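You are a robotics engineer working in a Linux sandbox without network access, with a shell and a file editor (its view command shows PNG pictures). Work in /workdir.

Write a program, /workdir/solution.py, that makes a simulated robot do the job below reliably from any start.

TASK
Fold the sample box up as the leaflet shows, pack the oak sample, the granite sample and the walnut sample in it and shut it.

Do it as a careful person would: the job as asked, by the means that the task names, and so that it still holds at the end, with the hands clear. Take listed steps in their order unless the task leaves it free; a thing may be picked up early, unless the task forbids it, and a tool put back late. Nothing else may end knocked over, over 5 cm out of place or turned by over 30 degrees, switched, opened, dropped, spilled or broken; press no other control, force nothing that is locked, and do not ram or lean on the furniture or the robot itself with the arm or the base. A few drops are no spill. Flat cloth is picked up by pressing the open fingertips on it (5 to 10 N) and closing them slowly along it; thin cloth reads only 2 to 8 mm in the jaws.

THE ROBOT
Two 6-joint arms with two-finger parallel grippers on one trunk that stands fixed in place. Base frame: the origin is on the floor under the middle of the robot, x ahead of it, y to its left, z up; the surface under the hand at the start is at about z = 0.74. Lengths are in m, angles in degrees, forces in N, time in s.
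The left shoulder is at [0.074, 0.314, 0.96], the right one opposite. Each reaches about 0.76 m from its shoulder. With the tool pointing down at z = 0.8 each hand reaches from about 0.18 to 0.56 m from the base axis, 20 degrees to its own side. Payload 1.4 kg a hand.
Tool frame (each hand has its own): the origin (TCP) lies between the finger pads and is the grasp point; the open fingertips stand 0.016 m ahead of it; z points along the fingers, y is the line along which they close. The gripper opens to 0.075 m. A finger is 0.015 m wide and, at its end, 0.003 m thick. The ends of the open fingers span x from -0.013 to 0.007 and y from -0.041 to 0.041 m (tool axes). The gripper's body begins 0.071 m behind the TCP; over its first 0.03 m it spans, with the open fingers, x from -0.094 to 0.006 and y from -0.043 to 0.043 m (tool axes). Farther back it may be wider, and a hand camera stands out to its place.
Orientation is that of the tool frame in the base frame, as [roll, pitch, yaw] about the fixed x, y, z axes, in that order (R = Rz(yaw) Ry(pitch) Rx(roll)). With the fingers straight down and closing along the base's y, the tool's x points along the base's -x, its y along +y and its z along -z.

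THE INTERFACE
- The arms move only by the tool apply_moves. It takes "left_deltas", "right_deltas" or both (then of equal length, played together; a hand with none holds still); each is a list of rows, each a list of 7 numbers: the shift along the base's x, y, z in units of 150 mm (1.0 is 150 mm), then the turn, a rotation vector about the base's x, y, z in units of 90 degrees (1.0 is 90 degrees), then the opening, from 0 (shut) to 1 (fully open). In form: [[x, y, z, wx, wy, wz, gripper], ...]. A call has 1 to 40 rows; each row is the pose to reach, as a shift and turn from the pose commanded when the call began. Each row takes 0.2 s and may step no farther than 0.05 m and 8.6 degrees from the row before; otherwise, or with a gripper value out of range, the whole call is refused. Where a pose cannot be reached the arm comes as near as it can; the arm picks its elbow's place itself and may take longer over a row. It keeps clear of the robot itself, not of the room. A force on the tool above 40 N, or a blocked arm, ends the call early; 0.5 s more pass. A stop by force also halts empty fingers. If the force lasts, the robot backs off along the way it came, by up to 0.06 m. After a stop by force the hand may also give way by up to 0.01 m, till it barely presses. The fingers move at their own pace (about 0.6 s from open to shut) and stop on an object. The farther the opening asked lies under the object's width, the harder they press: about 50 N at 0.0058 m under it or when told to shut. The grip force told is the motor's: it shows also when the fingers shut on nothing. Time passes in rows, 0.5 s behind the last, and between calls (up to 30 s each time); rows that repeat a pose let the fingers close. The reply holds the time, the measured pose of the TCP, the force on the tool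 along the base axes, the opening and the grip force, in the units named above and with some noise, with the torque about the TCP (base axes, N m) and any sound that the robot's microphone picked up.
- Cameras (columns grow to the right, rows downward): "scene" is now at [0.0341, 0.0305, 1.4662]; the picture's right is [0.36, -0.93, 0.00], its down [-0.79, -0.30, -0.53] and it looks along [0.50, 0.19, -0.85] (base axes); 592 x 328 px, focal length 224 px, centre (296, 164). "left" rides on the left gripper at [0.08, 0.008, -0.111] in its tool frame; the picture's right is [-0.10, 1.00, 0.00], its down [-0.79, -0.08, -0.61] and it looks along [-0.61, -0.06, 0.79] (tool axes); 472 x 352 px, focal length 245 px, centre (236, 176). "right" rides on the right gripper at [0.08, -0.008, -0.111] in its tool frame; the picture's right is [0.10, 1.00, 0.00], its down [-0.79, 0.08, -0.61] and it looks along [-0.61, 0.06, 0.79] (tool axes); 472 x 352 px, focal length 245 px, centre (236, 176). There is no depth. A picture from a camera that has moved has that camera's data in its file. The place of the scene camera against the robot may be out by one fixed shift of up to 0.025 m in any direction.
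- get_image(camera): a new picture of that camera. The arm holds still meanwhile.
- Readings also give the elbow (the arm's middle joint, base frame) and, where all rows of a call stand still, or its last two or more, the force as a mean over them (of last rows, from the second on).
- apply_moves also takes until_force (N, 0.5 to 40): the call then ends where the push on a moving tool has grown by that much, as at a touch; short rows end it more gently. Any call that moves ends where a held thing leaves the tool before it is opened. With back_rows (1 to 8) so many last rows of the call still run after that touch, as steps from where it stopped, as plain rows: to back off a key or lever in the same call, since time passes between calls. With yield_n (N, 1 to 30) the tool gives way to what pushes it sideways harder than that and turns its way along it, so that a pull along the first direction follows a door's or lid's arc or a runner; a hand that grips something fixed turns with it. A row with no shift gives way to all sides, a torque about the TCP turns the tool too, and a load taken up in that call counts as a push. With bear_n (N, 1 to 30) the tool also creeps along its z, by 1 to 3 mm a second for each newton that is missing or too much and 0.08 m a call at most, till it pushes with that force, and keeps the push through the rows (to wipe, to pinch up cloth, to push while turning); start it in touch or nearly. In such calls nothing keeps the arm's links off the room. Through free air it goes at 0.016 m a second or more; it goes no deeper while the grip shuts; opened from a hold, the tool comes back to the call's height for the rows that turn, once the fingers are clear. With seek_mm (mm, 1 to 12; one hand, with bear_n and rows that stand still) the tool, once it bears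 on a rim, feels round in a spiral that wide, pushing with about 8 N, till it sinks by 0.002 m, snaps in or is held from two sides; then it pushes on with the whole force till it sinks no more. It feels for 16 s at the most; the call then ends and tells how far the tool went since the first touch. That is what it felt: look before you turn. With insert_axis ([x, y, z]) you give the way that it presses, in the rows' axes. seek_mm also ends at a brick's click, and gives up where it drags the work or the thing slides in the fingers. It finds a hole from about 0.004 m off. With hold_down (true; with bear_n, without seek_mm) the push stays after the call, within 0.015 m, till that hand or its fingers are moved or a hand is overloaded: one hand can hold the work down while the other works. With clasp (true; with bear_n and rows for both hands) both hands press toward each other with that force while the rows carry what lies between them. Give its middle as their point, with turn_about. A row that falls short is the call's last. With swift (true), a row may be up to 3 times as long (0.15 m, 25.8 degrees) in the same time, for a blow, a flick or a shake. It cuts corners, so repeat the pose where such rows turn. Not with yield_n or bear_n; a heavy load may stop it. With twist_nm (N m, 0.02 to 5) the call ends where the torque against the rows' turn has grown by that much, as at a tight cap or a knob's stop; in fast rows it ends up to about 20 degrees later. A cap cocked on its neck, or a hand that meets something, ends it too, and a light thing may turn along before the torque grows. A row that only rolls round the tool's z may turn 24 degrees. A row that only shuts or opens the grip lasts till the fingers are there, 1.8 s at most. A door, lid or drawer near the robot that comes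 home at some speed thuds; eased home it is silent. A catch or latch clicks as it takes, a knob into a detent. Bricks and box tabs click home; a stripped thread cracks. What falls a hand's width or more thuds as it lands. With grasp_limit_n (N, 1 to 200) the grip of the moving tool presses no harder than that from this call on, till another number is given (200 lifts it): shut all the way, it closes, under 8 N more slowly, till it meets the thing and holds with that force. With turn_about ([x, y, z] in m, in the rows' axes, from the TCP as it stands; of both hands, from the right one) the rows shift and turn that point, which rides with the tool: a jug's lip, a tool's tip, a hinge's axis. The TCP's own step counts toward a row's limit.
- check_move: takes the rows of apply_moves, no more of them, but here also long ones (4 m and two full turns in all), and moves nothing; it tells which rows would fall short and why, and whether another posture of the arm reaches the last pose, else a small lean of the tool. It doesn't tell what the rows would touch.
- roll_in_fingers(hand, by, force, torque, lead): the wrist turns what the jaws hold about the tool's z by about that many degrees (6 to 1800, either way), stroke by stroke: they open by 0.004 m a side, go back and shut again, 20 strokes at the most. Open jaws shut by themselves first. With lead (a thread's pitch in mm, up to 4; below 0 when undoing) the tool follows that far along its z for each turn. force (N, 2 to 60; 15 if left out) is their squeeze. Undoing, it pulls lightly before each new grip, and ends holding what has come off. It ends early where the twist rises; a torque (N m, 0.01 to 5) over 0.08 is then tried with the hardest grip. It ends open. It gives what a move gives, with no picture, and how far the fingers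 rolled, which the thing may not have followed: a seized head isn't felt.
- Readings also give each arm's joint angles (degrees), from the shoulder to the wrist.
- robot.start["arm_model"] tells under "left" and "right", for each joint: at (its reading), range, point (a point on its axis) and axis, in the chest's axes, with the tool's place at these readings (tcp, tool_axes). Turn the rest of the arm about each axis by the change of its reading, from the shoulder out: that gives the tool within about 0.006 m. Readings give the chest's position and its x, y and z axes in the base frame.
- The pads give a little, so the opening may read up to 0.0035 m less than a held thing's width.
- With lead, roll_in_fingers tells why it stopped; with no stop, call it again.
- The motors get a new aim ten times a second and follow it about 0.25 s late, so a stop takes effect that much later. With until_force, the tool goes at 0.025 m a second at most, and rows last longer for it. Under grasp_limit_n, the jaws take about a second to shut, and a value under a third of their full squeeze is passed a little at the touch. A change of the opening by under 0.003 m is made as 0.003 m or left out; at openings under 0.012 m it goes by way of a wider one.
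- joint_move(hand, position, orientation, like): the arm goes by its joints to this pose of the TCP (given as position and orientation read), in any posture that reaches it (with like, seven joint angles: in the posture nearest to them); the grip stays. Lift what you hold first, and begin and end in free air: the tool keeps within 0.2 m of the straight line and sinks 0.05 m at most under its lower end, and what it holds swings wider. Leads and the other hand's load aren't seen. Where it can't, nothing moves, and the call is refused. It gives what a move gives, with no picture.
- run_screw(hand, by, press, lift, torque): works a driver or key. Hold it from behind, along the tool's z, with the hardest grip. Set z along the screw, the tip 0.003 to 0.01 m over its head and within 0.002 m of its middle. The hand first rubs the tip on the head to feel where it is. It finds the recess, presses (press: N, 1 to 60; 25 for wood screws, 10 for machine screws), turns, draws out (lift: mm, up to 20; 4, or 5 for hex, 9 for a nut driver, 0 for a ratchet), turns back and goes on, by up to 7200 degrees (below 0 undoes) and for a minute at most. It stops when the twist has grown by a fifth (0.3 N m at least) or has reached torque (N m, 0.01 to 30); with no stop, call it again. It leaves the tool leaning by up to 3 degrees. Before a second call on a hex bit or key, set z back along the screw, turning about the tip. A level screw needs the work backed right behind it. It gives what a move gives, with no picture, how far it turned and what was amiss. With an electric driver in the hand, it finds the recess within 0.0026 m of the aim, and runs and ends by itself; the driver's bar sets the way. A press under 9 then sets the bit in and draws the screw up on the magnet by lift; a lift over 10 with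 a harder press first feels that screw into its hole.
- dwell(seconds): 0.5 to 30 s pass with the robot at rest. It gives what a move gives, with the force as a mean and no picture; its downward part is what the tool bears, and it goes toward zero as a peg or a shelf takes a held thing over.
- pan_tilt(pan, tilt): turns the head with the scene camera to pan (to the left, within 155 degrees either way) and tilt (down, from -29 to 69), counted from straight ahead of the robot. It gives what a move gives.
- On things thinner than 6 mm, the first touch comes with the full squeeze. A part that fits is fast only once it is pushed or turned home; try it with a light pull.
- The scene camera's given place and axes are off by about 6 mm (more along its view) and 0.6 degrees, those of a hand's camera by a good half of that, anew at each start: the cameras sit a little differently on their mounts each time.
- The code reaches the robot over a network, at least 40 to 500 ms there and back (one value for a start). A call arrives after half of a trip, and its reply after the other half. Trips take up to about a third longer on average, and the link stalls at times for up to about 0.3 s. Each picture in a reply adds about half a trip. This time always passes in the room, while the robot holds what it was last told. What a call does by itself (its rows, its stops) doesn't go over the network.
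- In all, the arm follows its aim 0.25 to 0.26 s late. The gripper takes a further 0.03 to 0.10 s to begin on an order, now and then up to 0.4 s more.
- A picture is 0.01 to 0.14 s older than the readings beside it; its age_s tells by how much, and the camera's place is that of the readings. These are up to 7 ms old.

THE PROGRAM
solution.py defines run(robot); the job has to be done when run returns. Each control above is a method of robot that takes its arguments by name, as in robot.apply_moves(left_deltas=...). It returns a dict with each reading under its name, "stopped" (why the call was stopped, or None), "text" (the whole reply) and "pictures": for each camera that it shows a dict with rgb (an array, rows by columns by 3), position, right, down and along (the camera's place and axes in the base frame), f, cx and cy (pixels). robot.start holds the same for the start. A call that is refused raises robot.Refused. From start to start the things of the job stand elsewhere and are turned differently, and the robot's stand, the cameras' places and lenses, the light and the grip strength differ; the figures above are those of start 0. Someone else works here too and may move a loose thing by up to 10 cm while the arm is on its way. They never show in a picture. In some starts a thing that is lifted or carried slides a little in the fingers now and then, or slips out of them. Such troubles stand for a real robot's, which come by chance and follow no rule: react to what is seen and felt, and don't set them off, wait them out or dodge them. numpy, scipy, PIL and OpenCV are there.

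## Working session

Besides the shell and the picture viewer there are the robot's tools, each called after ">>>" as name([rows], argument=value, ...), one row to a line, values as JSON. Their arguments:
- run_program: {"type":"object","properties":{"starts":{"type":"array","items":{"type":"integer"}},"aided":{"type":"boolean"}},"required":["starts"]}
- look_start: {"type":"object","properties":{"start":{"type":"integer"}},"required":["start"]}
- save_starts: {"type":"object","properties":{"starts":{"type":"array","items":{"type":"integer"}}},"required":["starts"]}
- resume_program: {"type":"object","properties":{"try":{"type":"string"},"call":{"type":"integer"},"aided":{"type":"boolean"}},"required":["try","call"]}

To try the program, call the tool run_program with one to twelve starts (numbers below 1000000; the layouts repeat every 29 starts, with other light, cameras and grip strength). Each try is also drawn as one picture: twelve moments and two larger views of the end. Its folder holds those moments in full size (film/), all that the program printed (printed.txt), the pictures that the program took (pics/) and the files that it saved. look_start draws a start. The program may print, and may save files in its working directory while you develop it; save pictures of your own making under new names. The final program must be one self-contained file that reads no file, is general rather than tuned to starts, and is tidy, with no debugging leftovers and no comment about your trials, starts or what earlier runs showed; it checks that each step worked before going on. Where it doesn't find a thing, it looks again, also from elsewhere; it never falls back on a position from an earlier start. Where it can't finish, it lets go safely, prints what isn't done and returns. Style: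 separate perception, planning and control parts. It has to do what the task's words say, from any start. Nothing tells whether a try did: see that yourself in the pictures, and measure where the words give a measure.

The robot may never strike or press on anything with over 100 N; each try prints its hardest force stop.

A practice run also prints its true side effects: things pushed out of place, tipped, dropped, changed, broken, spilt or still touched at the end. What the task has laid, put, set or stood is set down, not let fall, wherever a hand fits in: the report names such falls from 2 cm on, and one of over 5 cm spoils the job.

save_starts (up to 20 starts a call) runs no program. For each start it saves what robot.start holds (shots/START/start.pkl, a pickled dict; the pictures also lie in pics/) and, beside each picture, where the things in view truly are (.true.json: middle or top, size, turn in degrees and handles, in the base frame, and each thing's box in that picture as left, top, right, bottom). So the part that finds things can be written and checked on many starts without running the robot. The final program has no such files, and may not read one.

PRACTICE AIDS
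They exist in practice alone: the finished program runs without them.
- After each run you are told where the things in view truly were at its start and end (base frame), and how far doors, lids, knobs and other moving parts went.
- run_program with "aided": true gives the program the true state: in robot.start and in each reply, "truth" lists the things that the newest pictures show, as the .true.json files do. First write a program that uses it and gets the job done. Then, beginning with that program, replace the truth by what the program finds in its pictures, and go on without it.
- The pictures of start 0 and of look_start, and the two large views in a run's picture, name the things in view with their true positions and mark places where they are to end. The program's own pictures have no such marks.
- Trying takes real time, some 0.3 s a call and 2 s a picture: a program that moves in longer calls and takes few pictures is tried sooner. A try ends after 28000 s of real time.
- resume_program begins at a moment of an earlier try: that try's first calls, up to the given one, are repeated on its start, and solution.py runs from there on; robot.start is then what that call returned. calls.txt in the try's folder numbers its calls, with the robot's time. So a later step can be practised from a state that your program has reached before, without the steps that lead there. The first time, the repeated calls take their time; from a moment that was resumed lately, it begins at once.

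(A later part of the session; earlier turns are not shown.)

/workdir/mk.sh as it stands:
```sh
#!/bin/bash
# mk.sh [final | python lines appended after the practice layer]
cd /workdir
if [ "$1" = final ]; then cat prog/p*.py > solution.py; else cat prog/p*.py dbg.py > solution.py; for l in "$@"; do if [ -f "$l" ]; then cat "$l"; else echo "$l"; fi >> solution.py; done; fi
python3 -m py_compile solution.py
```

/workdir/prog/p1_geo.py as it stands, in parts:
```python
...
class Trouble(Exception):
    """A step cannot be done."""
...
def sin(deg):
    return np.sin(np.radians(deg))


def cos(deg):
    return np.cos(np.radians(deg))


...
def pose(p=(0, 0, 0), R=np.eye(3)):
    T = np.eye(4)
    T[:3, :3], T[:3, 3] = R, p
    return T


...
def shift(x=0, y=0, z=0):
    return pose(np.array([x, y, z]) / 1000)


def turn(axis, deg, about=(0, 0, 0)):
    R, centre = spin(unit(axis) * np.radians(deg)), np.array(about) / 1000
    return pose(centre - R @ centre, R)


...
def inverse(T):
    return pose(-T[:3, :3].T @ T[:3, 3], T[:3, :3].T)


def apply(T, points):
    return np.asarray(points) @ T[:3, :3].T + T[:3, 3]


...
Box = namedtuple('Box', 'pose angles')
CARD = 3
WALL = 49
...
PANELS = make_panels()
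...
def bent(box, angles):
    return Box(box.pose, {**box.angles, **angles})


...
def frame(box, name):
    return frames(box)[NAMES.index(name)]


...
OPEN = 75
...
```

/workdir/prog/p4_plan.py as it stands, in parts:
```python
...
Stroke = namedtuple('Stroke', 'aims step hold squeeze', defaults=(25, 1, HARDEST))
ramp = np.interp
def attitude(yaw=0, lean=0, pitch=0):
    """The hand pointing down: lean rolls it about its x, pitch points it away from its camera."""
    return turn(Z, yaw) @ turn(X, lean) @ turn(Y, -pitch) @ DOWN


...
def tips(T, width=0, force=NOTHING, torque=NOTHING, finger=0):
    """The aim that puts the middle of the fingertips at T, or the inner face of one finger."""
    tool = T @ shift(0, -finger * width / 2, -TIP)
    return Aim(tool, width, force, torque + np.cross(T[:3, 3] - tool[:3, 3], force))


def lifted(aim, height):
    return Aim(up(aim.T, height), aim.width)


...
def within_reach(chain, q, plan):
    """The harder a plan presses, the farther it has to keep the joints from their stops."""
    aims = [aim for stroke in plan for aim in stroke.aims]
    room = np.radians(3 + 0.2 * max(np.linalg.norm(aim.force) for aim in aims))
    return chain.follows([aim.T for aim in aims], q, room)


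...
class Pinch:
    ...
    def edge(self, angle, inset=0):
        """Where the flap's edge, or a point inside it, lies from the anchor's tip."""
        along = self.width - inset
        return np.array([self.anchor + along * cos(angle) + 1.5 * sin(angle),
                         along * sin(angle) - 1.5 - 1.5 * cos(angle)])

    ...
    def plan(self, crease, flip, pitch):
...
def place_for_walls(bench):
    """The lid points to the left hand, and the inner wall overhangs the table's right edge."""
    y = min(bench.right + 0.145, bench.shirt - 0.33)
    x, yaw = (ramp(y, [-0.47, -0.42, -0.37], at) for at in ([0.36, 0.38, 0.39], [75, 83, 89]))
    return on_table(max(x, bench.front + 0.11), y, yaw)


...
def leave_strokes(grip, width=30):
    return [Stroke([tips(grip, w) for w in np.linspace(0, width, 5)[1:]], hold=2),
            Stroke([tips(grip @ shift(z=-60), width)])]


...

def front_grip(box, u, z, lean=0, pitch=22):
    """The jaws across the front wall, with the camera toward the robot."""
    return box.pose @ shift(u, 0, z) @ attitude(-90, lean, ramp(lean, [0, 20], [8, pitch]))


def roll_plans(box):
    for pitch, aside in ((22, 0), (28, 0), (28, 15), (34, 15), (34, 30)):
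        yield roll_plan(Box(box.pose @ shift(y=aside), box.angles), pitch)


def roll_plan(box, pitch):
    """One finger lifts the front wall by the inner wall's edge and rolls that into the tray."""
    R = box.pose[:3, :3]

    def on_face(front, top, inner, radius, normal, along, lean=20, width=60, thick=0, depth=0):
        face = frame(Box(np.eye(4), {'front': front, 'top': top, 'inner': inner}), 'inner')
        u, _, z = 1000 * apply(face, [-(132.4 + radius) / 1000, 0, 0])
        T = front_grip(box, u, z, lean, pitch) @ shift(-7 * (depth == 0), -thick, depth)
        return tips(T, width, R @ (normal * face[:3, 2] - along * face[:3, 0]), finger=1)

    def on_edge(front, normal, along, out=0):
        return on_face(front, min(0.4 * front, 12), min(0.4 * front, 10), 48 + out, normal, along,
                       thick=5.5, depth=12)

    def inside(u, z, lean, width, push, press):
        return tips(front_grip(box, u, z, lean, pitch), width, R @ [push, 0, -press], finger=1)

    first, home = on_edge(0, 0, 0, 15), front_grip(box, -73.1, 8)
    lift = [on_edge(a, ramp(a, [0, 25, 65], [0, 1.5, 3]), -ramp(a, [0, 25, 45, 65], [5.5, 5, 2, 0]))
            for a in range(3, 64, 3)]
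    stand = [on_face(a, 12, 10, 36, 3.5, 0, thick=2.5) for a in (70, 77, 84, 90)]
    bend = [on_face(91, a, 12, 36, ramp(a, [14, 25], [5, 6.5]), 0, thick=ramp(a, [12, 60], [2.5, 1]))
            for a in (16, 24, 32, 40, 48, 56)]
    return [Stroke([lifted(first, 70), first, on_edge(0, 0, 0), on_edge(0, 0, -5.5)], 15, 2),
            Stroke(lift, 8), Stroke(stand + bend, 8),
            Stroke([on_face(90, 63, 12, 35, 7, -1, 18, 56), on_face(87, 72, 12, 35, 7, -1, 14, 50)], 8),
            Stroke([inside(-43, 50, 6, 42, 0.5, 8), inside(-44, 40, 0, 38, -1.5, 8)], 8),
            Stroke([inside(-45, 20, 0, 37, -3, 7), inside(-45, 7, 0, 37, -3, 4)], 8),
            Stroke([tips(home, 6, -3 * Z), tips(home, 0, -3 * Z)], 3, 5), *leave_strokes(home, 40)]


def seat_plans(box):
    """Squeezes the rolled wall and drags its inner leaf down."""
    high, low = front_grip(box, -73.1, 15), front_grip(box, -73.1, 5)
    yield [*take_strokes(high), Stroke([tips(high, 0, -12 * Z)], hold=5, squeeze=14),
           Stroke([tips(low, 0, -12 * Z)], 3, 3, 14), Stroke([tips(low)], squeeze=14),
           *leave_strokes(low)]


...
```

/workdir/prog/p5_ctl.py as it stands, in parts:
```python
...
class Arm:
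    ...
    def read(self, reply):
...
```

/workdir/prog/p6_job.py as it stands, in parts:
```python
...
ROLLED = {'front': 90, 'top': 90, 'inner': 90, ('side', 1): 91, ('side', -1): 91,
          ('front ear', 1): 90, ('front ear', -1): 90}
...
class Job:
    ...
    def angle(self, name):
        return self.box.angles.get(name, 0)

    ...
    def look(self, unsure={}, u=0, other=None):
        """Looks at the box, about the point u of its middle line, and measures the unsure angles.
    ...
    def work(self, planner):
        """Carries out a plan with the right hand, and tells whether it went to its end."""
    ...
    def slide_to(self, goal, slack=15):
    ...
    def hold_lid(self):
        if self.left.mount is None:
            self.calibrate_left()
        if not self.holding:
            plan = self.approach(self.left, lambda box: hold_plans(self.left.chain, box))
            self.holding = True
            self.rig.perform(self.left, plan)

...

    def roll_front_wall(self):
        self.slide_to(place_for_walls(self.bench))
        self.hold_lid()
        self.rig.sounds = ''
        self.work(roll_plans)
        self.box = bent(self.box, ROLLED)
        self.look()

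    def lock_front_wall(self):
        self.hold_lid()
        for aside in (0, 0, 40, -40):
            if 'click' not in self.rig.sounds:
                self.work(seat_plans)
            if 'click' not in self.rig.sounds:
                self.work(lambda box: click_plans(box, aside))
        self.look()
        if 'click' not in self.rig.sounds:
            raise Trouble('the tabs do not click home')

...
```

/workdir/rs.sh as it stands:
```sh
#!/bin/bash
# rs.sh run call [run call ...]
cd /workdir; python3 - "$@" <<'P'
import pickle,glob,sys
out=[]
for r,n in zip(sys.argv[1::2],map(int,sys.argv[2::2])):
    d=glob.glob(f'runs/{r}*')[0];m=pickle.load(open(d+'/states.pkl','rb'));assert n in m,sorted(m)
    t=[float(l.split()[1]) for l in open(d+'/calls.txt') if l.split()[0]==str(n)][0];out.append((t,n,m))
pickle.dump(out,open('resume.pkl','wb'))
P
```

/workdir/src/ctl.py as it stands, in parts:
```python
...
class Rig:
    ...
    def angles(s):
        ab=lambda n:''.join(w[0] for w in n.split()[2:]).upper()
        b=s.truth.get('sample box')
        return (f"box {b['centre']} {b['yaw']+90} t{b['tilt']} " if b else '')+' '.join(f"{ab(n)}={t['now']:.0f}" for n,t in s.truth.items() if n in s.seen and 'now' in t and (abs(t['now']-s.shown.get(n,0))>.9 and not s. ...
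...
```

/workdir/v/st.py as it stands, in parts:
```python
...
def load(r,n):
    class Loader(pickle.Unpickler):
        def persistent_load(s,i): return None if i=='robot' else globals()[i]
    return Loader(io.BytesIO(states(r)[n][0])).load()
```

```bash
cd /workdir; cp -r prog prog_074; python3 - <<'P'
import re
s=open('prog/p4_plan.py').read()
a=s.index('def front_grip(');b=s.index('def seat_plans(')
new='''def front_grip(box, u, z, lean=0, pitch=22):
    """The jaws across the front wall, with the camera toward the robot."""
    return box.pose @ shift(u, 0, z) @ attitude(-90, lean, ramp(lean, [0, 20], [8, pitch]))


def leaf_point(front, top, inner, radius, depth=0):
    """Place (u, z) on the inner wall so far from its crease and under its outer face; its frame."""
    face = frame(Box(np.eye(4), {'front': front, 'top': top, 'inner': inner}), 'inner')
    u, _, z = 1000 * apply(face, np.array([-132.4 - radius, 0, depth]) / 1000)
    return u, z, face


def front_plans(box, plan):
    for pitch, aside in ((22, 0), (28, 0), (28, 15), (34, 15), (34, 30)):
        yield plan(Box(box.pose @ shift(y=aside), box.angles), pitch)


def raise_plan(box, pitch):
    """Lifts the front wall by the inner wall's edge, then grips that and creases the wall's top."""
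    R, moment, start = box.pose[:3, :3], 0.28, box.angles.get('front', 0)

    def on_edge(front, normal, along, out=0):
        top, inner = np.minimum(0.4 * (front - start), (12, 10))
        u, z, face = leaf_point(front, top, inner, 48 + out)
        lean = min(22, 92 - front - top - inner)
        force = R @ (normal * face[:3, 2] + along * face[:3, 0])
        return tips(front_grip(box, u, z, lean, pitch) @ shift(z=20),
                    ramp(front, [6, 40], [OPEN, 28]), force, finger=-1)

    def gripping(front, top, foot, head, width=0):
        """foot and head are the shares of the full moment in the wall's two creases."""
        inner = 11 * head
        u, z, _ = leaf_point(front, top, inner, 28, CARD / 2)
        T = front_grip(box, u, z, 90 - front - top - inner)
        force = R @ [sin(front), 0, cos(front)] * (foot - head) * moment / 0.049
        root = apply(box.pose, np.array([-76.5 - WALL * cos(front), 0, WALL * sin(front)]) / 1000)
        torque = head * moment * R[:, 1] + np.cross(root - T[:3, 3], force)
        return tips(T, width, force - 2 * head * Z, torque)

    first, free = on_edge(start, 0, 0, 15), gripping(46, 44, 0, 0, 30)
    lift = [on_edge(a, ramp(a - start, [0, 25, 65], [0, 1.5, 3]),
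                    ramp(a, [0, 25, 45, 65], [5.5, 5, 2, 0])) for a in np.linspace(start, 70, 20)]
    bend = [gripping(*state) for state in
            ((80, 12, 1, 0.8), (89, 14, 1.1, 1), (89, 26, 1.1, 1), (87, 37, 1, 1), (75, 50, 0.7, 1),
             (62, 64, 0.4, 1), (50, 78, 0.15, 1))]
    return [Stroke([lifted(first, 70), first, on_edge(start, 0, 0), lift[0]], 15, 2),
            Stroke(lift + [gripping(70, 12, 0.9, 0.7, 12)], 8),
            Stroke([gripping(70, 12, 0.9, 0.7)], hold=4), Stroke(bend, 10, 4),
            Stroke([gripping(48, 60, 0.1, 0.5), free._replace(width=0)], 10),
            Stroke([free._replace(width=w) for w in (8, 16, 30)], hold=2), Stroke([lifted(free, 45)])]


def roll_plan(box, pitch):
    """One finger pushes the creased inner wall over into the tray, and the jaws close the fold.

    The front wall is kept short of upright meanwhile, or it would push the ears under the leaf.
    """
    R, inner = box.pose[:3, :3], box.angles.get('inner', 0)

    def on_face(front, top, push, lean, out=0):
        u, z, face = leaf_point(front, max(top, box.angles['top']), inner + 1.7 * push, 36, -out)
        T = front_grip(box, u, z, lean, pitch) @ shift(-7, -ramp(lean, [0, 20], [1.5, 3]))
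        return tips(T, 60, R @ (push * face[:3, 2]), finger=1)

    def inside(u, z, lean, width, pull, press):
        return tips(front_grip(box, u, z, lean), width, R @ [-pull, 0, -press], finger=1)

    first, home = on_face(42, 42, 0, 20, 25), front_grip(box, -73.1, 8)
    over = [on_face(*state) for state in ((42, 42, 0, 20), (55, 50, 1.5, 20), (66, 58, 2.8, 14),
                                          (74, 68, 4, 6), (78, 78, 5.5, 0))]
    return [Stroke([lifted(first, 50), first]), Stroke(over, 8),
            Stroke([inside(-46, 52, -6, 60, 1, 7), inside(-47, 42, -8, 56, 2, 9)], 8),
            Stroke([inside(-46, 22, -4, 42, 3, 7), inside(-45, 7, 0, 37, 3, 4)], 8),
            Stroke([tips(home, 14, -3 * Z)], 3), Stroke([tips(home, 0, -3 * Z)], hold=5),
            *leave_strokes(home, 40)]


'''
open('prog/p4_plan.py','w').write(s[:a]+new+s[b:])
s=open('prog/p6_job.py').read()
a=s.index('    def roll_front_wall(');b=s.index('    def lock_front_wall(')
new='''    def raise_front_wall(self):
        self.slide_to(place_for_walls(self.bench))
        self.hold_lid()
        for _ in range(3):
            if self.angle('top') + self.angle('inner') > 25:
                return
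            self.work(lambda box: front_plans(box, raise_plan))
            self.box = bent(self.box, {'front': 45, 'top': 42, 'inner': 3})
            self.look({'front': (0, 66), 'top': (0, 66)}, -50, ({'top': 0}, {'front': (0, 66)}))
        raise Trouble('the front wall does not stay up')

    def roll_front_wall(self):
        self.raise_front_wall()
        self.rig.sounds = ''
        for _ in range(4):
            before = self.box.angles
            self.work(lambda box: front_plans(box, roll_plan))
            self.box = bent(self.box, {'front': 55, 'top': 45})
            self.look({'front': (36, 72), 'top': (21, 66), 'inner': (0, 75)}, -30, (ROLLED, {}))
            if self.angle('front') > 80:
                return
        raise Trouble('the inner wall does not stay in')

'''.replace("            before = self.box.angles\n","")
open('prog/p6_job.py','w').write(s[:a]+new+s[b:])
P
cat v/st.py; cat v/t9.py
```

```text
"""load a checkpointed job offline"""
import pickle,glob,io,sys
for f in sorted(glob.glob('/workdir/prog/p*.py')): exec(open(f).read())
np.set_printoptions(precision=1,suppress=True,linewidth=170)
def states(r): return pickle.load(open(glob.glob(f'/workdir/runs/{r}*/states.pkl')[0],'rb'))
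def load(r,n):
    class Loader(pickle.Unpickler):
        def persistent_load(s,i): return None if i=='robot' else globals()[i]
    return Loader(io.BytesIO(states(r)[n][0])).load()
exec(open('/workdir/v/st.py').read())
j=load('067_start2',108);R,L=j.right,j.left
def idx(arm,plans):
    for i,plan in enumerate(plans):
        if within_reach(arm.chain,arm.last.q,plan): return i
    return '-'
sides={('side',1):85,('side',-1):85}
for sh in (-.134,-.083,-.034,.016,.066):
    be=Bench(.2,sh-.483,sh);S=place_for_sides(be);B=place_for_walls(be);b=Box(S,{});o=[]
    o.append([idx(R,slide_plans(Box(on_table(.45,sh-.2,yaw),{('side',-1):60}),S)) for yaw in (-35,10)])
    o.append([idx(R,Pinch(('side',-1),a,157).plans(b,0,-1)) for a in (60,70,82)])
    o.append([idx(R,Pinch(('side',1),a,157).plans(b,0,1)) for a in (0,18,30,70,82)])
    o.append([idx(R,slide_plans(Box(S@shift(y=-18),sides),B))])
    b=Box(B,sides);o.append([idx(R,ear_plans(R.chain,b,(k,s),160)) for k in ('front ear','back ear') for s in (1,-1)])
    o.append([idx(L,hold_plans(L.chain,b)),idx(R,roll_plans(b)),idx(R,seat_plans(b)),idx(R,click_plans(b,0)),idx(R,back_wall_plans(b,92))])
    for s in (1,-1): o.append([idx(R,Pinch(('wing',s),a,166).plans(b,208,s)) for a in (0,20,65,85)])
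    o.append([idx(R,Pinch('tuck',a,120).plans(b,30,1)) for a in (0,20,40)])
    o.append([idx(R,carry_plans(Box(B,{'floor':40}),place_for_packing(be)))])
    print(sh,*[''.join(f'{v:>3}' for v in r)+' |' for r in o])
```

```bash
cd /workdir; cat > v/t10.py <<'P'
exec(open('/workdir/v/st.py').read())
for r,n in (('074_start17',335),('074_start5',517)):
    j=load(r,n);R=j.right;b=j.box
    for plan_,bb in ((raise_plan,b),(roll_plan,bent(b,{'front':45,'top':42,'inner':3}))):
        for i,plan in enumerate(front_plans(bb,plan_)):
            if within_reach(R.chain,R.last.q,plan): break
        else: print('none')
        print(r,plan_.__name__,i)
        if n==335:
          for st in plan:
            for a in st.aims[::max(1,len(st.aims)//7)]+st.aims[-1:]:
                T=inverse(b.pose)@a.T
                print('   ',[ (apply(T,[0,s*a.width/2000,.016])*1000)[[0,2]] for s in (-1,1)],round(float(a.width)),'dir',T[:3,2]*10,'F',b.pose[:3,:3].T@a.force,'M',b.pose[:3,:3].T@a.torque*10)
            print()
P
python3 v/t10.py
```

```text
074_start17 raise_plan 0
    [array([-188.5,   52.8]), array([-118.9,   80.9])] 75 dir [ 3.5 -3.7 -8.6] F [0. 0. 0.] M [0. 0. 0.]
    [array([-188.5,  -17.2]), array([-118.9,   10.9])] 75 dir [ 3.5 -3.7 -8.6] F [0. 0. 0.] M [0. 0. 0.]
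    [array([-173.5,  -17.2]), array([-103.9,   10.9])] 75 dir [ 3.5 -3.7 -8.6] F [0. 0. 0.] M [0. 0. 0.]
    [array([-173.5,  -17.2]), array([-103.9,   10.9])] 75 dir [ 3.5 -3.7 -8.6] F [ 5.5  0.  -0. ] M [ 0.  -1.5  0.3]
    [array([-173.5,  -17.2]), array([-103.9,   10.9])] 75 dir [ 3.5 -3.7 -8.6] F [ 5.5  0.  -0. ] M [ 0.  -1.5  0.3]

    [array([-173.5,  -17.2]), array([-103.9,   10.9])] 75 dir [ 3.5 -3.7 -8.6] F [ 5.5  0.  -0. ] M [ 0.  -1.5  0.3]
    [array([-169.9,   10.5]), array([-106.9,   35.9])] 68 dir [ 3.5 -3.7 -8.6] F [ 5.2 -0.  -1.2] M [ 0.1 -1.7  0.3]
    [array([-158.7,   35.8]), array([-109.8,   55.6])] 53 dir [ 3.5 -3.7 -8.6] F [ 4.7  0.  -2.2] M [ 0.1 -1.5  0.3]
    [array([-144.1,   54.5]), array([-109.4,   68.6])] 37 dir [ 3.5 -3.7 -8.6] F [ 3.6 -0.  -2.1] M [ 0.1 -1.   0.2]
    [array([-129.3,   67.5]), array([-103.3,   78. ])] 28 dir [ 3.5 -3.7 -8.6] F [ 2.9  0.  -1. ] M [ 0.1 -0.6  0.2]
    [array([-114.3,   76.2]), array([-87.2,  83.4])] 28 dir [ 2.4 -3.1 -9.2] F [ 2.8  0.  -0.4] M [ 0.  -0.5  0.1]
    [array([-99.2,  81.4]), array([-71.3,  83.2])] 28 dir [ 0.6 -1.8 -9.8] F [3.  0.  0.1] M [-0.  -0.5  0.1]
    [array([-100.4,   82.3]), array([-88.4,  82.4])] 12 dir [ 0.1 -1.4 -9.9] F [ 1.1  0.  -1. ] M [0.  1.4 0. ]

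    [array([-94.4,  82.4]), array([-94.4,  82.4])] 0 dir [ 0.1 -1.4 -9.9] F [ 1.1  0.  -1. ] M [0.  1.4 0. ]
    [array([-94.4,  82.4]), array([-94.4,  82.4])] 0 dir [ 0.1 -1.4 -9.9] F [ 1.1  0.  -1. ] M [0.  1.4 0. ]

    [array([-79.5,  84.2]), array([-79.5,  84.2])] 0 dir [-1.9 -1.4 -9.7] F [ 1.1  0.  -1.4] M [0.  1.6 0. ]
    [array([-64.4,  82.8]), array([-64.4,  82.8])] 0 dir [-4.  -1.4 -9. ] F [ 0.6 -0.  -2. ] M [0.  2.4 0. ]
    [array([-58. ,  79.4]), array([-58. ,  79.4])] 0 dir [-5.8 -1.4 -8. ] F [ 0.6 -0.  -2. ] M [0.  2.4 0. ]
    [array([-55.5,  76. ]), array([-55.5,  76. ])] 0 dir [-7.  -1.4 -7. ] F [ 0.  0. -2.] M [0.  2.6 0. ]
    [array([-65.2,  73.9]), array([-65.2,  73.9])] 0 dir [-7.1 -1.4 -6.9] F [-1.7 -0.  -2.4] M [ 0.1  3.  -0. ]
    [array([-75.1,  69.4]), array([-75.1,  69.4])] 0 dir [-7.2 -1.4 -6.8] F [-3.   0.  -3.6] M [ 0.1  3.1 -0.1]
    [array([-82.7,  62.8]), array([-82.7,  62.8])] 0 dir [-7.5 -1.4 -6.5] F [-3.7  0.  -5.1] M [ 0.1  2.7 -0.1]
    [array([-82.7,  62.8]), array([-82.7,  62.8])] 0 dir [-7.5 -1.4 -6.5] F [-3.7  0.  -5.1] M [ 0.1  2.7 -0.1]

    [array([-96.1,  70.1]), array([-96.1,  70.1])] 0 dir [-3.9 -1.4 -9.1] F [-1.7  0.  -2.5] M [ 0.1  1.9 -0. ]
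    [array([-110.6,   71.6]), array([-110.6,   71.6])] 0 dir [ 0.  -1.4 -9.9] F [0. 0. 0.] M [0. 0. 0.]
    [array([-110.6,   71.6]), array([-110.6,   71.6])] 0 dir [ 0.  -1.4 -9.9] F [0. 0. 0.] M [0. 0. 0.]

    [array([-114.6,   71.6]), array([-106.6,   71.6])] 8 dir [ 0.  -1.4 -9.9] F [0. 0. 0.] M [0. 0. 0.]
    [array([-118.6,   71.6]), array([-102.6,   71.6])] 16 dir [ 0.  -1.4 -9.9] F [0. 0. 0.] M [0. 0. 0.]
    [array([-125.6,   71.6]), array([-95.6,  71.6])] 30 dir [ 0.  -1.4 -9.9] F [0. 0. 0.] M [0. 0. 0.]
    [array([-125.6,   71.6]), array([-95.6,  71.6])] 30 dir [ 0.  -1.4 -9.9] F [0. 0. 0.] M [0. 0. 0.]

    [array([-125.6,  116.6]), array([-95.6, 116.6])] 30 dir [ 0.  -1.4 -9.9] F [0. 0. 0.] M [0. 0. 0.]
    [array([-125.6,  116.6]), array([-95.6, 116.6])] 30 dir [ 0.  -1.4 -9.9] F [0. 0. 0.] M [0. 0. 0.]

074_start17 roll_plan 0
    [array([-202.1,  106.6]), array([-145.8,  127.1])] 60 dir [ 3.2 -3.7 -8.7] F [0. 0. 0.] M [0. 0. 0.]
    [array([-202.1,   56.6]), array([-145.8,   77.1])] 60 dir [ 3.2 -3.7 -8.7] F [0. 0. 0.] M [0. 0. 0.]
    [array([-202.1,   56.6]), array([-145.8,   77.1])] 60 dir [ 3.2 -3.7 -8.7] F [0. 0. 0.] M [0. 0. 0.]

    [array([-177.2,   57.9]), array([-120.8,   78.4])] 60 dir [ 3.2 -3.7 -8.7] F [0. 0. 0.] M [0. 0. 0.]
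    [array([-151.8,   63.4]), array([-95.4,  84. ])] 60 dir [ 3.2 -3.7 -8.7] F [ 1.4  0.  -0.5] M [0.  0.1 0.1]
    [array([-131. ,   66.8]), array([-72.8,  81.3])] 60 dir [ 2.3 -3.1 -9.2] F [ 2.1  0.  -1.9] M [0.1 0.5 0.1]
    [array([-115.4,   66.2]), array([-55.8,  72.5])] 60 dir [ 1.  -2.1 -9.7] F [ 1.9  0.  -3.5] M [0.1 0.9 0.1]
    [array([-107.,   62.]), array([-47.,  62.])] 60 dir [ 0.  -1.4 -9.9] F [ 1.1  0.  -5.4] M [0.1 1.4 0. ]
    [array([-107.,   62.]), array([-47.,  62.])] 60 dir [ 0.  -1.4 -9.9] F [ 1.1  0.  -5.4] M [0.1 1.4 0. ]

    [array([-105.7,   58.3]), array([-46.,  52.])] 60 dir [-1.  -1.4 -9.8] F [-1. -0. -7.] M [ 0.2  2.2 -0. ]
    [array([-102.5,   49.8]), array([-47.,  42.])] 56 dir [-1.4 -1.4 -9.8] F [-2. -0. -9.] M [ 0.2  2.7 -0. ]
    [array([-102.5,   49.8]), array([-47.,  42.])] 56 dir [-1.4 -1.4 -9.8] F [-2. -0. -9.] M [ 0.2  2.7 -0. ]

    [array([-87.9,  24.9]), array([-46.,  22.])] 42 dir [-0.7 -1.4 -9.9] F [-3. -0. -7.] M [ 0.2  1.9 -0.1]
    [array([-82.,   7.]), array([-45.,   7.])] 37 dir [ 0.  -1.4 -9.9] F [-3. -0. -4.] M [ 0.1  1.2 -0.1]
    [array([-82.,   7.]), array([-45.,   7.])] 37 dir [ 0.  -1.4 -9.9] F [-3. -0. -4.] M [ 0.1  1.2 -0.1]

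    [array([-80.1,   8. ]), array([-66.1,   8. ])] 14 dir [ 0.  -1.4 -9.9] F [ 0.  0. -3.] M [ 0.1 -0.   0. ]
    [array([-80.1,   8. ]), array([-66.1,   8. ])] 14 dir [ 0.  -1.4 -9.9] F [ 0.  0. -3.] M [ 0.1 -0.   0. ]

    [array([-73.1,   8. ]), array([-73.1,   8. ])] 0 dir [ 0.  -1.4 -9.9] F [ 0.  0. -3.] M [ 0.1 -0.   0. ]
    [array([-73.1,   8. ]), array([-73.1,   8. ])] 0 dir [ 0.  -1.4 -9.9] F [ 0.  0. -3.] M [ 0.1 -0.   0. ]

    [array([-78.1,   8. ]), array([-68.1,   8. ])] 10 dir [ 0.  -1.4 -9.9] F [0. 0. 0.] M [0. 0. 0.]
    [array([-83.1,   8. ]), array([-63.1,   8. ])] 20 dir [ 0.  -1.4 -9.9] F [0. 0. 0.] M [0. 0. 0.]
    [array([-88.1,   8. ]), array([-58.1,   8. ])] 30 dir [ 0.  -1.4 -9.9] F [0. 0. 0.] M [0. 0. 0.]
    [array([-93.1,   8. ]), array([-53.1,   8. ])] 40 dir [ 0.  -1.4 -9.9] F [0. 0. 0.] M [0. 0. 0.]
    [array([-93.1,   8. ]), array([-53.1,   8. ])] 40 dir [ 0.  -1.4 -9.9] F [0. 0. 0.] M [0. 0. 0.]

    [array([-93.1,  67.4]), array([-53.1,  67.4])] 40 dir [ 0.  -1.4 -9.9] F [0. 0. 0.] M [0. 0. 0.]
    [array([-93.1,  67.4]), array([-53.1,  67.4])] 40 dir [ 0.  -1.4 -9.9] F [0. 0. 0.] M [0. 0. 0.]

074_start5 raise_plan 0
074_start5 roll_plan 0
```

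```bash
cd /workdir; ./rs.sh 074_start17 335 074_start5 517; ./mk.sh "PEEK=[4,5];STOP=6"
```

```text
(no output)
```

>>> resume_program(try="074_start17", call=335, aided=true)

```text
start 17: the program ran to its end; ended at 667 s after 68 calls; force stops 0; side effects: sample box front is still touched; sample box inner is still touched; picture: runs/075_start17/film.png
truly, at the start (base frame, m): sample box middle [0.45, -0.129, 0.741], turned -120.0 degrees; oak sample middle [0.626, 0.289, 0.758], turned 178.0 degrees; sample box inside top [0.452, -0.13, 0.743], turned -120.0 degrees; granite sample middle [0.622, 0.183, 0.758], turned 178.0 degrees; walnut sample middle [0.619, 0.077, 0.758], turned 178.0 degrees; sample box wall top middle [0.339, -0.064, 0.741], turned to -0.0 degrees (shut 90.0, open 0.0); sample box front wall middle [0.363, -0.078, 0.741], turned to -0.0 degrees (shut 90.0, open 0.0); sample box inner wall middle [0.315, -0.05, 0.741], turned to -0.0 degrees (shut 90.0, open 0.0); sample box right front ear middle [0.298, -0.186, 0.741], turned to -0.0 degrees (shut 90.0, open 0.0); sample box right side middle [0.387, -0.238, 0.741], turned to 0.0 degrees (shut 90.0, open 0.0); sample box left front ear middle [0.426, 0.031, 0.741], turned to -0.0 degrees (shut 90.0, open 0.0); orange work t-shirt middle [0.437, 0.223, 0.751], its own corners (two of the hem, then the upper outer ends) [[0.391, 0.38, 0.749], [0.483, 0.38, 0.75], [0.537, 0.278, 0.75], [0.336, 0.278, 0.75]], the middle of its top edge [0.437, 0.406, 0.742], 28% lying open; sample box left side middle [0.514, -0.02, 0.741], turned to 0.0 degrees (shut 90.0, open 0.0); sample box back wall middle [0.538, -0.18, 0.741], turned to -0.0 degrees (shut 90.0,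 open 0.0); sample box right back ear middle [0.474, -0.289, 0.741], turned to 0.0 degrees (shut 90.0, open 0.0); sample box left back ear middle [0.601, -0.071, 0.741], turned to 0.0 degrees (shut 90.0, open 0.0)
truly, at the end (base frame, m): sample box middle [0.321, -0.398, 0.965], turned -37.0 degrees; oak sample middle [0.626, 0.289, 0.758], turned 178.0 degrees; sample box inside top [0.322, -0.397, 0.966], turned -37.0 degrees; granite sample middle [0.622, 0.183, 0.758], turned 178.0 degrees; walnut sample middle [0.619, 0.077, 0.758], turned 178.0 degrees; sample box inner wall middle [0.276, -0.453, 0.992], turned to 122.0 degrees (shut 90.0, open 0.0); sample box front wall middle [0.273, -0.458, 0.988], turned to 90.6 degrees (shut 90.0, open 0.0); sample box wall top middle [0.272, -0.454, 1.014], turned to 57.2 degrees (shut 90.0, open 0.0); sample box right front ear middle [0.332, -0.498, 0.996], turned to 90.0 degrees (shut 90.0, open 0.0); sample box left front ear middle [0.217, -0.412, 0.98], turned to 90.0 degrees (shut 90.0, open 0.0); sample box right side middle [0.399, -0.457, 1.0], turned to 89.8 degrees (shut 90.0, open 0.0); sample box left side middle [0.238, -0.336, 0.978], turned to 89.7 degrees (shut 90.0, open 0.0); sample box back wall middle [0.378, -0.324, 0.948], turned to -47.2 degrees (shut 90.0, open 0.0); sample box right back ear middle [0.463, -0.38, 1.002], turned to -9.7 degrees (shut 90.0, open 0.0); sample box left back ear middle [0.294, -0.253, 0.979], turned to -9.6 degrees (shut 90.0, open 0.0); sample box lid middle [0.426, -0.272, 0.883], turned to 4.2 degrees (shut 90.0, open 0.0)
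truly, parts that move: sample box wall top turns from 90 (shut) to 0 (open) degrees: -0 at the start, -0.6 to 57.2 on the way, 57.2 at the end; sample box front wall turns from 90 (shut) to 0 (open) degrees: -0 at the start, -0.2 to 91.1 on the way, 90.6 at the end; sample box inner wall turns from 90 (shut) to 0 (open) degrees: -0 at the start, -0.7 to 128.8 on the way, 122 at the end; sample box right front ear turns from 90 (shut) to 0 (open) degrees: -0 at the start, -9.6 to 163.7 on the way, 90 at the end; sample box right side turns from 90 (shut) to 0 (open) degrees: 0 at the start, 0 to 93.7 on the way, 89.8 at the end; sample box left front ear turns from 90 (shut) to 0 (open) degrees: -0 at the start, -9.5 to 159.2 on the way, 90 at the end; sample box left side turns from 90 (shut) to 0 (open) degrees: 0 at the start, 0 to 92.2 on the way, 89.7 at the end; sample box back wall turns from 90 (shut) to 0 (open) degrees: -0 at the start, -81.5 to 2.7 on the way, -47.2 at the end
[403] TROUBLE the box is nowhere to be seen ['roll_front_wall:1535', 'look:1375', 'search:1354']
[403] GAVE UP in 4 the box is nowhere to be seen
4@335 889s
```

```bash
cd /workdir; R=$(ls -d runs/* | tail -1); echo $R; cut -c1-190 $R/log.txt
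```

```text
runs/075_start17
[335] STEP 4 rolling over the front wall 711s
[340]   hover 135 0.82 [-1.  -0.5  0.2]
[342]     r tip [-134   -6   -4] err [5 2 0] [ 1 -1  0] F [-6 -2 -2] w75/75  FE-=88
[344]     r tip [-95  -5  83] err [ 0 -4  1] [-1  0  0] F [0 2 1] w12/12  FR=68 TO=6 IN=5 BA=3
[346]     r tip [-95  -5  83] err [ 0 -4  1] [-1  0  0] F [1 2 1] w2/0  TO=9 IN=9
[348]     r tip [-88  -5  64] err [-4 -3  1] [-1  1  1] F [2 0 5] w2/0  FR=60 TO=29 IN=51
[350]     r tip [-112   -5   72] err [ 0 -4  0] [-1  0  0] F [2 5 0] w2/0  FR=52 TO=12 IN=24 BA=1
[352]     r tip [-111   -4   72] err [ 0 -3  0] [0 0 0] F [0 0 1] w30/30  FR=44
[354]     r tip [-111   -2  115] err [ 1  0 -1] [0 0 0] F [ 1  0 -2] w30/30 
[361]   track 397 0.82 0.6s
[361]   track 370 0.78 0.3s
[361] look at 0.391 -0.276 89 off [-2.1 -0.9] 0.0 t0 TO 37/12 IN 3/24
[366]   hover 137 0.80 [ 0.4 -1.4  0. ]
[368]     r tip [-172  -10   68] err [ 2 -2  1] [-1  0  0] F [0 0 2] w60/60 
[370]     r tip [-74  -8  61] err [ 2  0 -1] [0 0 0] F [-1  4  6] w60/60  FR=91 TO=29 IN=51 FE+=94 FE-=95
[372]     r tip [-76  -8  51] err [-1 -6  5] [-2  0  0] F [ 0 -1 14] w57/56  TO=25 IN=82 FE+=93 FE-=93
[374]     r tip [-67  -9  33] err [-4 -7 26] [-2  1  0] F [ 2  2 22] w36/37  TO=28 IN=102 S+=83 S-=83
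[376]     r tip [-68 -10  28] err [ 4 -8 20] [-2 -1 -1] F [-1  1 17] w22/14  FR=89 TO=34 IN=114 S+=85 FE+=90 S-=85 FE-=90
[378]     r tip [-74 -10  27] err [-1 -8 19] [-2  0  0] F [ 0  2 15] w8/0  TO=54 IN=124 S+=87 S-=87
[380]     r tip [-68  -6  12] err [ 4 -5  4] [-1 -2  0] F [1 0 3] w40/40  TO=39 IN=108
[382]     r tip [-62   5  62] err [10 -1 -5] [-1 -3  0] F [ 3 -1 -5] w41/40  FR=84 TO=28 IN=103 LI=4 TU=6
[389]   track 10 0.02 0.6s
[389]   track 16 0.03 0.2s
[395]   track 51 0.13 0.2s
[397]   track 63 0.15 0.2s
[399]   track 95 0.27 0.2s
[401]   track 54 0.14 0.2s
[403]   track 43 0.11 0.2s
[403] TROUBLE the box is nowhere to be seen ['roll_front_wall:1535', 'look:1375', 'search:1354']
[403] GAVE UP in 4 the box is nowhere to be seen
```

```bash
cd /workdir; python3 - <<'P'
s=open('prog/p4_plan.py').read()
a=s.index('def front_grip(');b=s.index('def seat_plans(')
new='''def front_grip(box, u, z, lean=0, pitch=22):
    """The jaws across the front wall, with the camera toward the robot."""
    return box.pose @ shift(u, 0, z) @ attitude(-90, lean, ramp(lean, [-30, 0, 20], [2, 8, pitch]))


def front_point(angles, name, radius, depth=0):
    """The place (u, z) on a panel of the front so far from its crease and under its outer face."""
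    face = frame(Box(np.eye(4), dict(zip(('front', 'top', 'inner'), angles))), name)
    return 1000 * apply(face, np.array([PANELS[name].about[0] - radius, 0, depth]) / 1000)[::2]


def front_force(box, angle, normal, along=0):
    """A force on a panel of the front that stands at an angle: on its face, and toward its root."""
    return box.pose[:3, :3] @ turn(Y, angle)[:3, :3] @ [along, 0, normal]


def front_plans(box, plan):
    for pitch, aside in ((22, 12), (28, 12), (28, 20), (34, 20), (34, 28)):
        yield plan(Box(box.pose @ shift(y=aside), box.angles), pitch)


def raise_plan(box, pitch):
    """One finger lifts the front wall by the inner wall's edge. The other then backs the wall
    just under its top, while the hand leans inward to crease it there."""
    moment, start = 0.28, box.angles.get('front', 0)

    def on_edge(front, normal, along, out=0, depth=20, steep=-2):
        angles = front, *np.minimum(0.3 * (front - start), 9) * np.ones(2)
        T = front_grip(box, *front_point(angles, 'inner', 48 + out),
                       min(22, 90 - sum(angles) - steep), pitch)
        return tips(T @ shift(z=depth), ramp(front, [6, 40], [OPEN, 30]),
                    front_force(box, sum(angles), normal, along), finger=-1)

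    def backed(front, top, foot, head, steep=3, play=0):
        """foot and head are the shares of the full moment in the wall's two creases."""
        angles = front, top, 11 * head
        lean = 90 - sum(angles) - steep
        anchor = front_point(angles, 'front', WALL - 9, CARD + play / 2)
        width = (anchor - front_point(angles, 'inner', 48)) @ [cos(lean), sin(lean)]
        force = front_force(box, front, (foot - head) * moment / 0.049)
        return tips(front_grip(box, *anchor, lean), width + play / 2, force,
                    (foot + 4 * head) / 5 * moment * box.pose[:3, 1], 1)

    first, free = on_edge(start, 0, 0, 15), backed(44, 42, 0, 0, 6, 24)
    lift = [on_edge(a, ramp(a - start, [0, 25, 65], [0, 1.5, 3]),
                    ramp(a, [0, 25, 45, 65], [5.5, 5, 2, 0])) for a in np.linspace(start, 60, 18)]
    deeper = [on_edge(60, 2.5, 0, steep=8), on_edge(60, 2.5, 2, depth=62, steep=8)]
    bend = [backed(*state) for state in
            ((70, 10, 1, 0.6, 7, 8), (88, 13, 1.1, 1, 5, 2), (88, 26, 1, 1), (82, 38, 0.8, 1),
             (68, 54, 0.5, 1), (54, 70, 0.2, 1), (40, 86, 0, 1, 2))]
    return [Stroke([lifted(first, 70), first, on_edge(start, 0, 0), lift[0]], 15, 2),
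            Stroke(lift + deeper, 8), Stroke(bend, 10, 4),
            Stroke([backed(42, 62, 0, 0.4), backed(44, 42, 0, 0, 6, 6), free], 10),
            Stroke([lifted(free, 80)])]


def roll_plan(box, pitch):
    """One finger pushes the creased inner wall over into the tray, and the jaws close the fold.

    The front wall is kept short of upright meanwhile, or it would push the ears under the leaf.
    """
    def on_face(front, top, inner, push, lean, width=60, out=0):
        angles = front, max(top, box.angles['top']), max(inner, box.angles['inner'])
        T = front_grip(box, *front_point(angles, 'inner', 36, -out), lean, pitch)
        return tips(T @ shift(-7, -ramp(lean, [0, 20], [0, 3])), width,
                    front_force(box, sum(angles), push, push / 8), finger=1)

    first, home = on_face(42, 42, 0, 0, 20, out=25), front_grip(box, -73.1, 12)
    over = [on_face(*state) for state in ((42, 42, 0, 0, 20), (55, 50, 3, 1.5, 20),
                                          (66, 58, 5, 2.8, 14), (74, 68, 7, 4, 6), (78, 80, 10, 6, 0))]
    down = [on_face(*state) for state in ((80, 95, 13, 8, -4), (82, 97, 25, 9, -4, 52),
                                          (85, 96, 40, 9, -2, 40), (88, 93, 56, 8, 0, 30))]
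    return [Stroke([lifted(first, 50), first]), Stroke(over, 8), Stroke(down[:2], 6), Stroke(down[2:], 6),
            Stroke([tips(home, 14, -3 * Z)], 3), Stroke([tips(home, 0, -3 * Z)], hold=5),
            *leave_strokes(home, 70)]


'''
open('prog/p4_plan.py','w').write(s[:a]+new+s[b:])
P
python3 v/t10.py | sed 's/array//g'
```

```text
074_start17 raise_plan 0
    [([-188.5,   52.8]), ([-118.9,   80.9])] 75 dir [ 3.5 -3.7 -8.6] F [0. 0. 0.] M [0. 0. 0.]
    [([-188.5,  -17.2]), ([-118.9,   10.9])] 75 dir [ 3.5 -3.7 -8.6] F [0. 0. 0.] M [0. 0. 0.]
    [([-173.5,  -17.2]), ([-103.9,   10.9])] 75 dir [ 3.5 -3.7 -8.6] F [0. 0. 0.] M [0. 0. 0.]
    [([-173.5,  -17.2]), ([-103.9,   10.9])] 75 dir [ 3.5 -3.7 -8.6] F [ 5.5 -0.  -0. ] M [ 0.  -1.5  0.3]
    [([-173.5,  -17.2]), ([-103.9,   10.9])] 75 dir [ 3.5 -3.7 -8.6] F [ 5.5 -0.  -0. ] M [ 0.  -1.5  0.3]

    [([-173.5,  -17.2]), ([-103.9,   10.9])] 75 dir [ 3.5 -3.7 -8.6] F [ 5.5 -0.  -0. ] M [ 0.  -1.5  0.3]
    [([-172.4,   -0.6]), ([-104.1,   26.9])] 74 dir [ 3.5 -3.7 -8.6] F [ 5.3  0.  -0.6] M [ 0.  -1.7  0.3]
    [([-168.5,   15.5]), ([-108.9,   39.5])] 64 dir [ 3.5 -3.7 -8.6] F [ 5.1 -0.  -1.2] M [ 0.1 -1.6  0.3]
    [([-162.1,   30.7]), ([-111.1,   51.3])] 55 dir [ 3.5 -3.7 -8.6] F [ 4.9 -0.  -1.8] M [ 0.1 -1.5  0.3]
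    [([-153.2,   44.6]), ([-110.9,   61.7])] 46 dir [ 3.5 -3.7 -8.6] F [ 4.3 -0.  -2.1] M [ 0.1 -1.3  0.3]
    [([-144.4,   55. ]), ([-110.8,   68.6])] 36 dir [ 3.5 -3.7 -8.6] F [ 3.6  0.  -1.6] M [ 0.1 -0.9  0.2]
    [([-135.1,   63.7]), ([-107.3,   74.9])] 30 dir [ 3.5 -3.7 -8.6] F [ 3.1 -0.  -1. ] M [ 0.1 -0.7  0.2]
    [([-124.9,   71.1]), ([-97.1,  82.4])] 30 dir [ 3.5 -3.7 -8.6] F [ 2.8 -0.  -0.5] M [ 0.  -0.6  0.2]
    [([-115.1,   76.6]), ([-86.5,  85.6])] 30 dir [ 2.8 -3.5 -8.9] F [ 2.8 -0.  -0.1] M [ 0.  -0.5  0.2]
    [([-113.6,   77.4]), ([-83.6,  79.5])] 30 dir [ 0.7 -1.9 -9.8] F [2.4 0.  0.5] M [-0.  -0.3  0.1]
    [([-110.7,   36.3]), ([-80.8,  38.3])] 30 dir [ 0.7 -1.9 -9.8] F [ 2.9  0.  -1.4] M [ 0.  -0.7  0.1]

    [([-106.6,   42.3]), ([-85.,  41.])] 22 dir [-0.6 -1.3 -9.9] F [2.1 0.  0.8] M [-0.   1.5  0. ]
    [([-88.9,  48.4]), ([-75.4,  41.6])] 15 dir [-4.5 -0.5 -8.9] F [0.6 0.  0. ] M [-0.   2.8  0. ]
    [([-86.4,  49.3]), ([-76.4,  41.5])] 13 dir [-6.2 -0.3 -7.9] F [0. 0. 0.] M [-0.   2.8  0. ]
    [([-90.5,  50.9]), ([-80.6,  41.3])] 14 dir [-6.9 -0.3 -7.2] F [-1.1  0.  -0.2] M [ 0.   2.9 -0. ]
    [([-100.3,   49.7]), ([-90.1,  39.1])] 15 dir [-7.2 -0.3 -6.9] F [-2.6  0.  -1.1] M [ 0.   2.9 -0. ]
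    [([-108.7,   45.8]), ([-98.8,  34.7])] 15 dir [-7.4 -0.3 -6.7] F [-3.7  0.  -2.7] M [ 0.   2.8 -0. ]
    [([-115. ,   38.5]), ([-106.2,   28.4])] 13 dir [-7.5 -0.3 -6.6] F [-3.7  0.  -4.4] M [ 0.   2.5 -0. ]
    [([-115. ,   38.5]), ([-106.2,   28.4])] 13 dir [-7.5 -0.3 -6.6] F [-3.7  0.  -4.4] M [ 0.   2.5 -0. ]

    [([-118.2,   34.5]), ([-105.2,   29.4])] 14 dir [-3.6 -0.6 -9.3] F [-1.5  0.  -1.7] M [ 0.   1.2 -0. ]
    [([-122.1,   33.2]), ([-102.1,   32.5])] 20 dir [-0.3 -1.3 -9.9] F [0. 0. 0.] M [0. 0. 0.]
    [([-130.9,   40.2]), ([-95.9,  39. ])] 35 dir [-0.3 -1.3 -9.9] F [0. 0. 0.] M [0. 0. 0.]
    [([-130.9,   40.2]), ([-95.9,  39. ])] 35 dir [-0.3 -1.3 -9.9] F [0. 0. 0.] M [0. 0. 0.]

    [([-130.9,  120.2]), ([-95.9, 119. ])] 35 dir [-0.3 -1.3 -9.9] F [0. 0. 0.] M [0. 0. 0.]
    [([-130.9,  120.2]), ([-95.9, 119. ])] 35 dir [-0.3 -1.3 -9.9] F [0. 0. 0.] M [0. 0. 0.]

074_start17 roll_plan 0
    [([-202.1,  106.6]), ([-145.8,  127.1])] 60 dir [ 3.2 -3.7 -8.7] F [0. 0. 0.] M [0. 0. 0.]
    [([-202.1,   56.6]), ([-145.8,   77.1])] 60 dir [ 3.2 -3.7 -8.7] F [0. 0. 0.] M [0. 0. 0.]
    [([-202.1,   56.6]), ([-145.8,   77.1])] 60 dir [ 3.2 -3.7 -8.7] F [0. 0. 0.] M [0. 0. 0.]

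    [([-177.2,   57.9]), ([-120.8,   78.4])] 60 dir [ 3.2 -3.7 -8.7] F [0. 0. 0.] M [0. 0. 0.]
    [([-153.3,   63.9]), ([-96.9,  84.4])] 60 dir [ 3.2 -3.7 -8.7] F [ 1.4 -0.  -0.6] M [0.  0.2 0.1]
    [([-132.,   68.]), ([-73.7,  82.5])] 60 dir [ 2.3 -3.1 -9.2] F [ 2. -0. -2.] M [0.1 0.5 0.1]
    [([-115.3,   67.8]), ([-55.6,  74.1])] 60 dir [ 1.  -2.1 -9.7] F [ 1.6  0.  -3.7] M [0.1 1.  0.1]
    [([-105.5,   62. ]), ([-45.5,  62. ])] 60 dir [ 0.  -1.4 -9.9] F [ 0.5  0.  -6. ] M [0.1 1.7 0. ]
    [([-105.5,   62. ]), ([-45.5,  62. ])] 60 dir [ 0.  -1.4 -9.9] F [ 0.5  0.  -6. ] M [0.1 1.7 0. ]

    [([-102.2,   52. ]), ([-42.3,  47.8])] 60 dir [-0.7 -1.3 -9.9] F [-2.1  0.  -7.8] M [ 0.2  2.6 -0. ]
    [([-94.8,  41.5]), ([-43. ,  37.8])] 52 dir [-0.7 -1.3 -9.9] F [-4.7 -0.  -7.8] M [ 0.2  2.8 -0.1]
    [([-94.8,  41.5]), ([-43. ,  37.8])] 52 dir [-0.7 -1.3 -9.9] F [-4.7 -0.  -7.8] M [ 0.2  2.8 -0.1]

    [([-85.8,  30.1]), ([-45.8,  28.7])] 40 dir [-0.3 -1.3 -9.9] F [-6.8  0.  -6.1] M [ 0.1  2.3 -0.1]
    [([-80.5,  22.1]), ([-50.5,  22.1])] 30 dir [ 0.  -1.4 -9.9] F [-7.3  0.  -3.5] M [ 0.1  1.7 -0.2]
    [([-80.5,  22.1]), ([-50.5,  22.1])] 30 dir [ 0.  -1.4 -9.9] F [-7.3  0.  -3.5] M [ 0.1  1.7 -0.2]

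    [([-80.1,  12. ]), ([-66.1,  12. ])] 14 dir [ 0.  -1.4 -9.9] F [ 0.  0. -3.] M [ 0.1 -0.   0. ]
    [([-80.1,  12. ]), ([-66.1,  12. ])] 14 dir [ 0.  -1.4 -9.9] F [ 0.  0. -3.] M [ 0.1 -0.   0. ]

    [([-73.1,  12. ]), ([-73.1,  12. ])] 0 dir [ 0.  -1.4 -9.9] F [ 0.  0. -3.] M [ 0.1 -0.   0. ]
    [([-73.1,  12. ]), ([-73.1,  12. ])] 0 dir [ 0.  -1.4 -9.9] F [ 0.  0. -3.] M [ 0.1 -0.   0. ]

    [([-81.9,  12. ]), ([-64.3,  12. ])] 18 dir [ 0.  -1.4 -9.9] F [0. 0. 0.] M [0. 0. 0.]
    [([-90.6,  12. ]), ([-55.6,  12. ])] 35 dir [ 0.  -1.4 -9.9] F [0. 0. 0.] M [0. 0. 0.]
    [([-99.3,  12. ]), ([-46.9,  12. ])] 52 dir [ 0.  -1.4 -9.9] F [0. 0. 0.] M [0. 0. 0.]
    [([-108.1,   12. ]), ([-38.1,  12. ])] 70 dir [ 0.  -1.4 -9.9] F [0. 0. 0.] M [0. 0. 0.]
    [([-108.1,   12. ]), ([-38.1,  12. ])] 70 dir [ 0.  -1.4 -9.9] F [0. 0. 0.] M [0. 0. 0.]

    [([-108.1,   71.4]), ([-38.1,  71.4])] 70 dir [ 0.  -1.4 -9.9] F [0. 0. 0.] M [0. 0. 0.]
    [([-108.1,   71.4]), ([-38.1,  71.4])] 70 dir [ 0.  -1.4 -9.9] F [0. 0. 0.] M [0. 0. 0.]

074_start5 raise_plan 0
074_start5 roll_plan 0
```

```bash
cd /workdir; python3 - <<'P'
s=open('prog/p4_plan.py').read()
a=s.index('    def on_face(front, top, inner, push');b=s.index('    return [Stroke([lifted(first, 50), first]), Stroke(over')
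new='''    def on_face(front, top, inner, push, press, lean, width=60, out=0):
        angles = front, max(top, box.angles['top']), max(inner, box.angles['inner'])
        T = front_grip(box, *front_point(angles, 'inner', 36, -out), lean, pitch)
        return tips(T @ shift(-7, -ramp(lean, [0, 20], [0, 3])), width,
                    front_force(box, 90, push, press), finger=1)

    first, home = on_face(42, 42, 0, 0, 0, 20, out=25), front_grip(box, -73.1, 12)
    over = [on_face(*state) for state in
            ((42, 42, 0, 0, 0, 20), (55, 50, 3, 1.4, 0.6, 20), (66, 58, 5, 2, 2, 14),
             (74, 68, 7, 1.5, 3.7, 6), (78, 80, 10, 0, 6, 0))]
    down = [on_face(*state) for state in
            ((80, 95, 13, -1.5, 8, -4), (82, 97, 25, -2, 8, -4, 50), (85, 96, 40, -0.5, 6, -2, 38),
             (88, 93, 56, 0.5, 4, 0, 29))]
'''
open('prog/p4_plan.py','w').write(s[:a]+new+s[b:])
P
./mk.sh "PEEK=[4,5];STOP=6"
```

```text
(no output)
```

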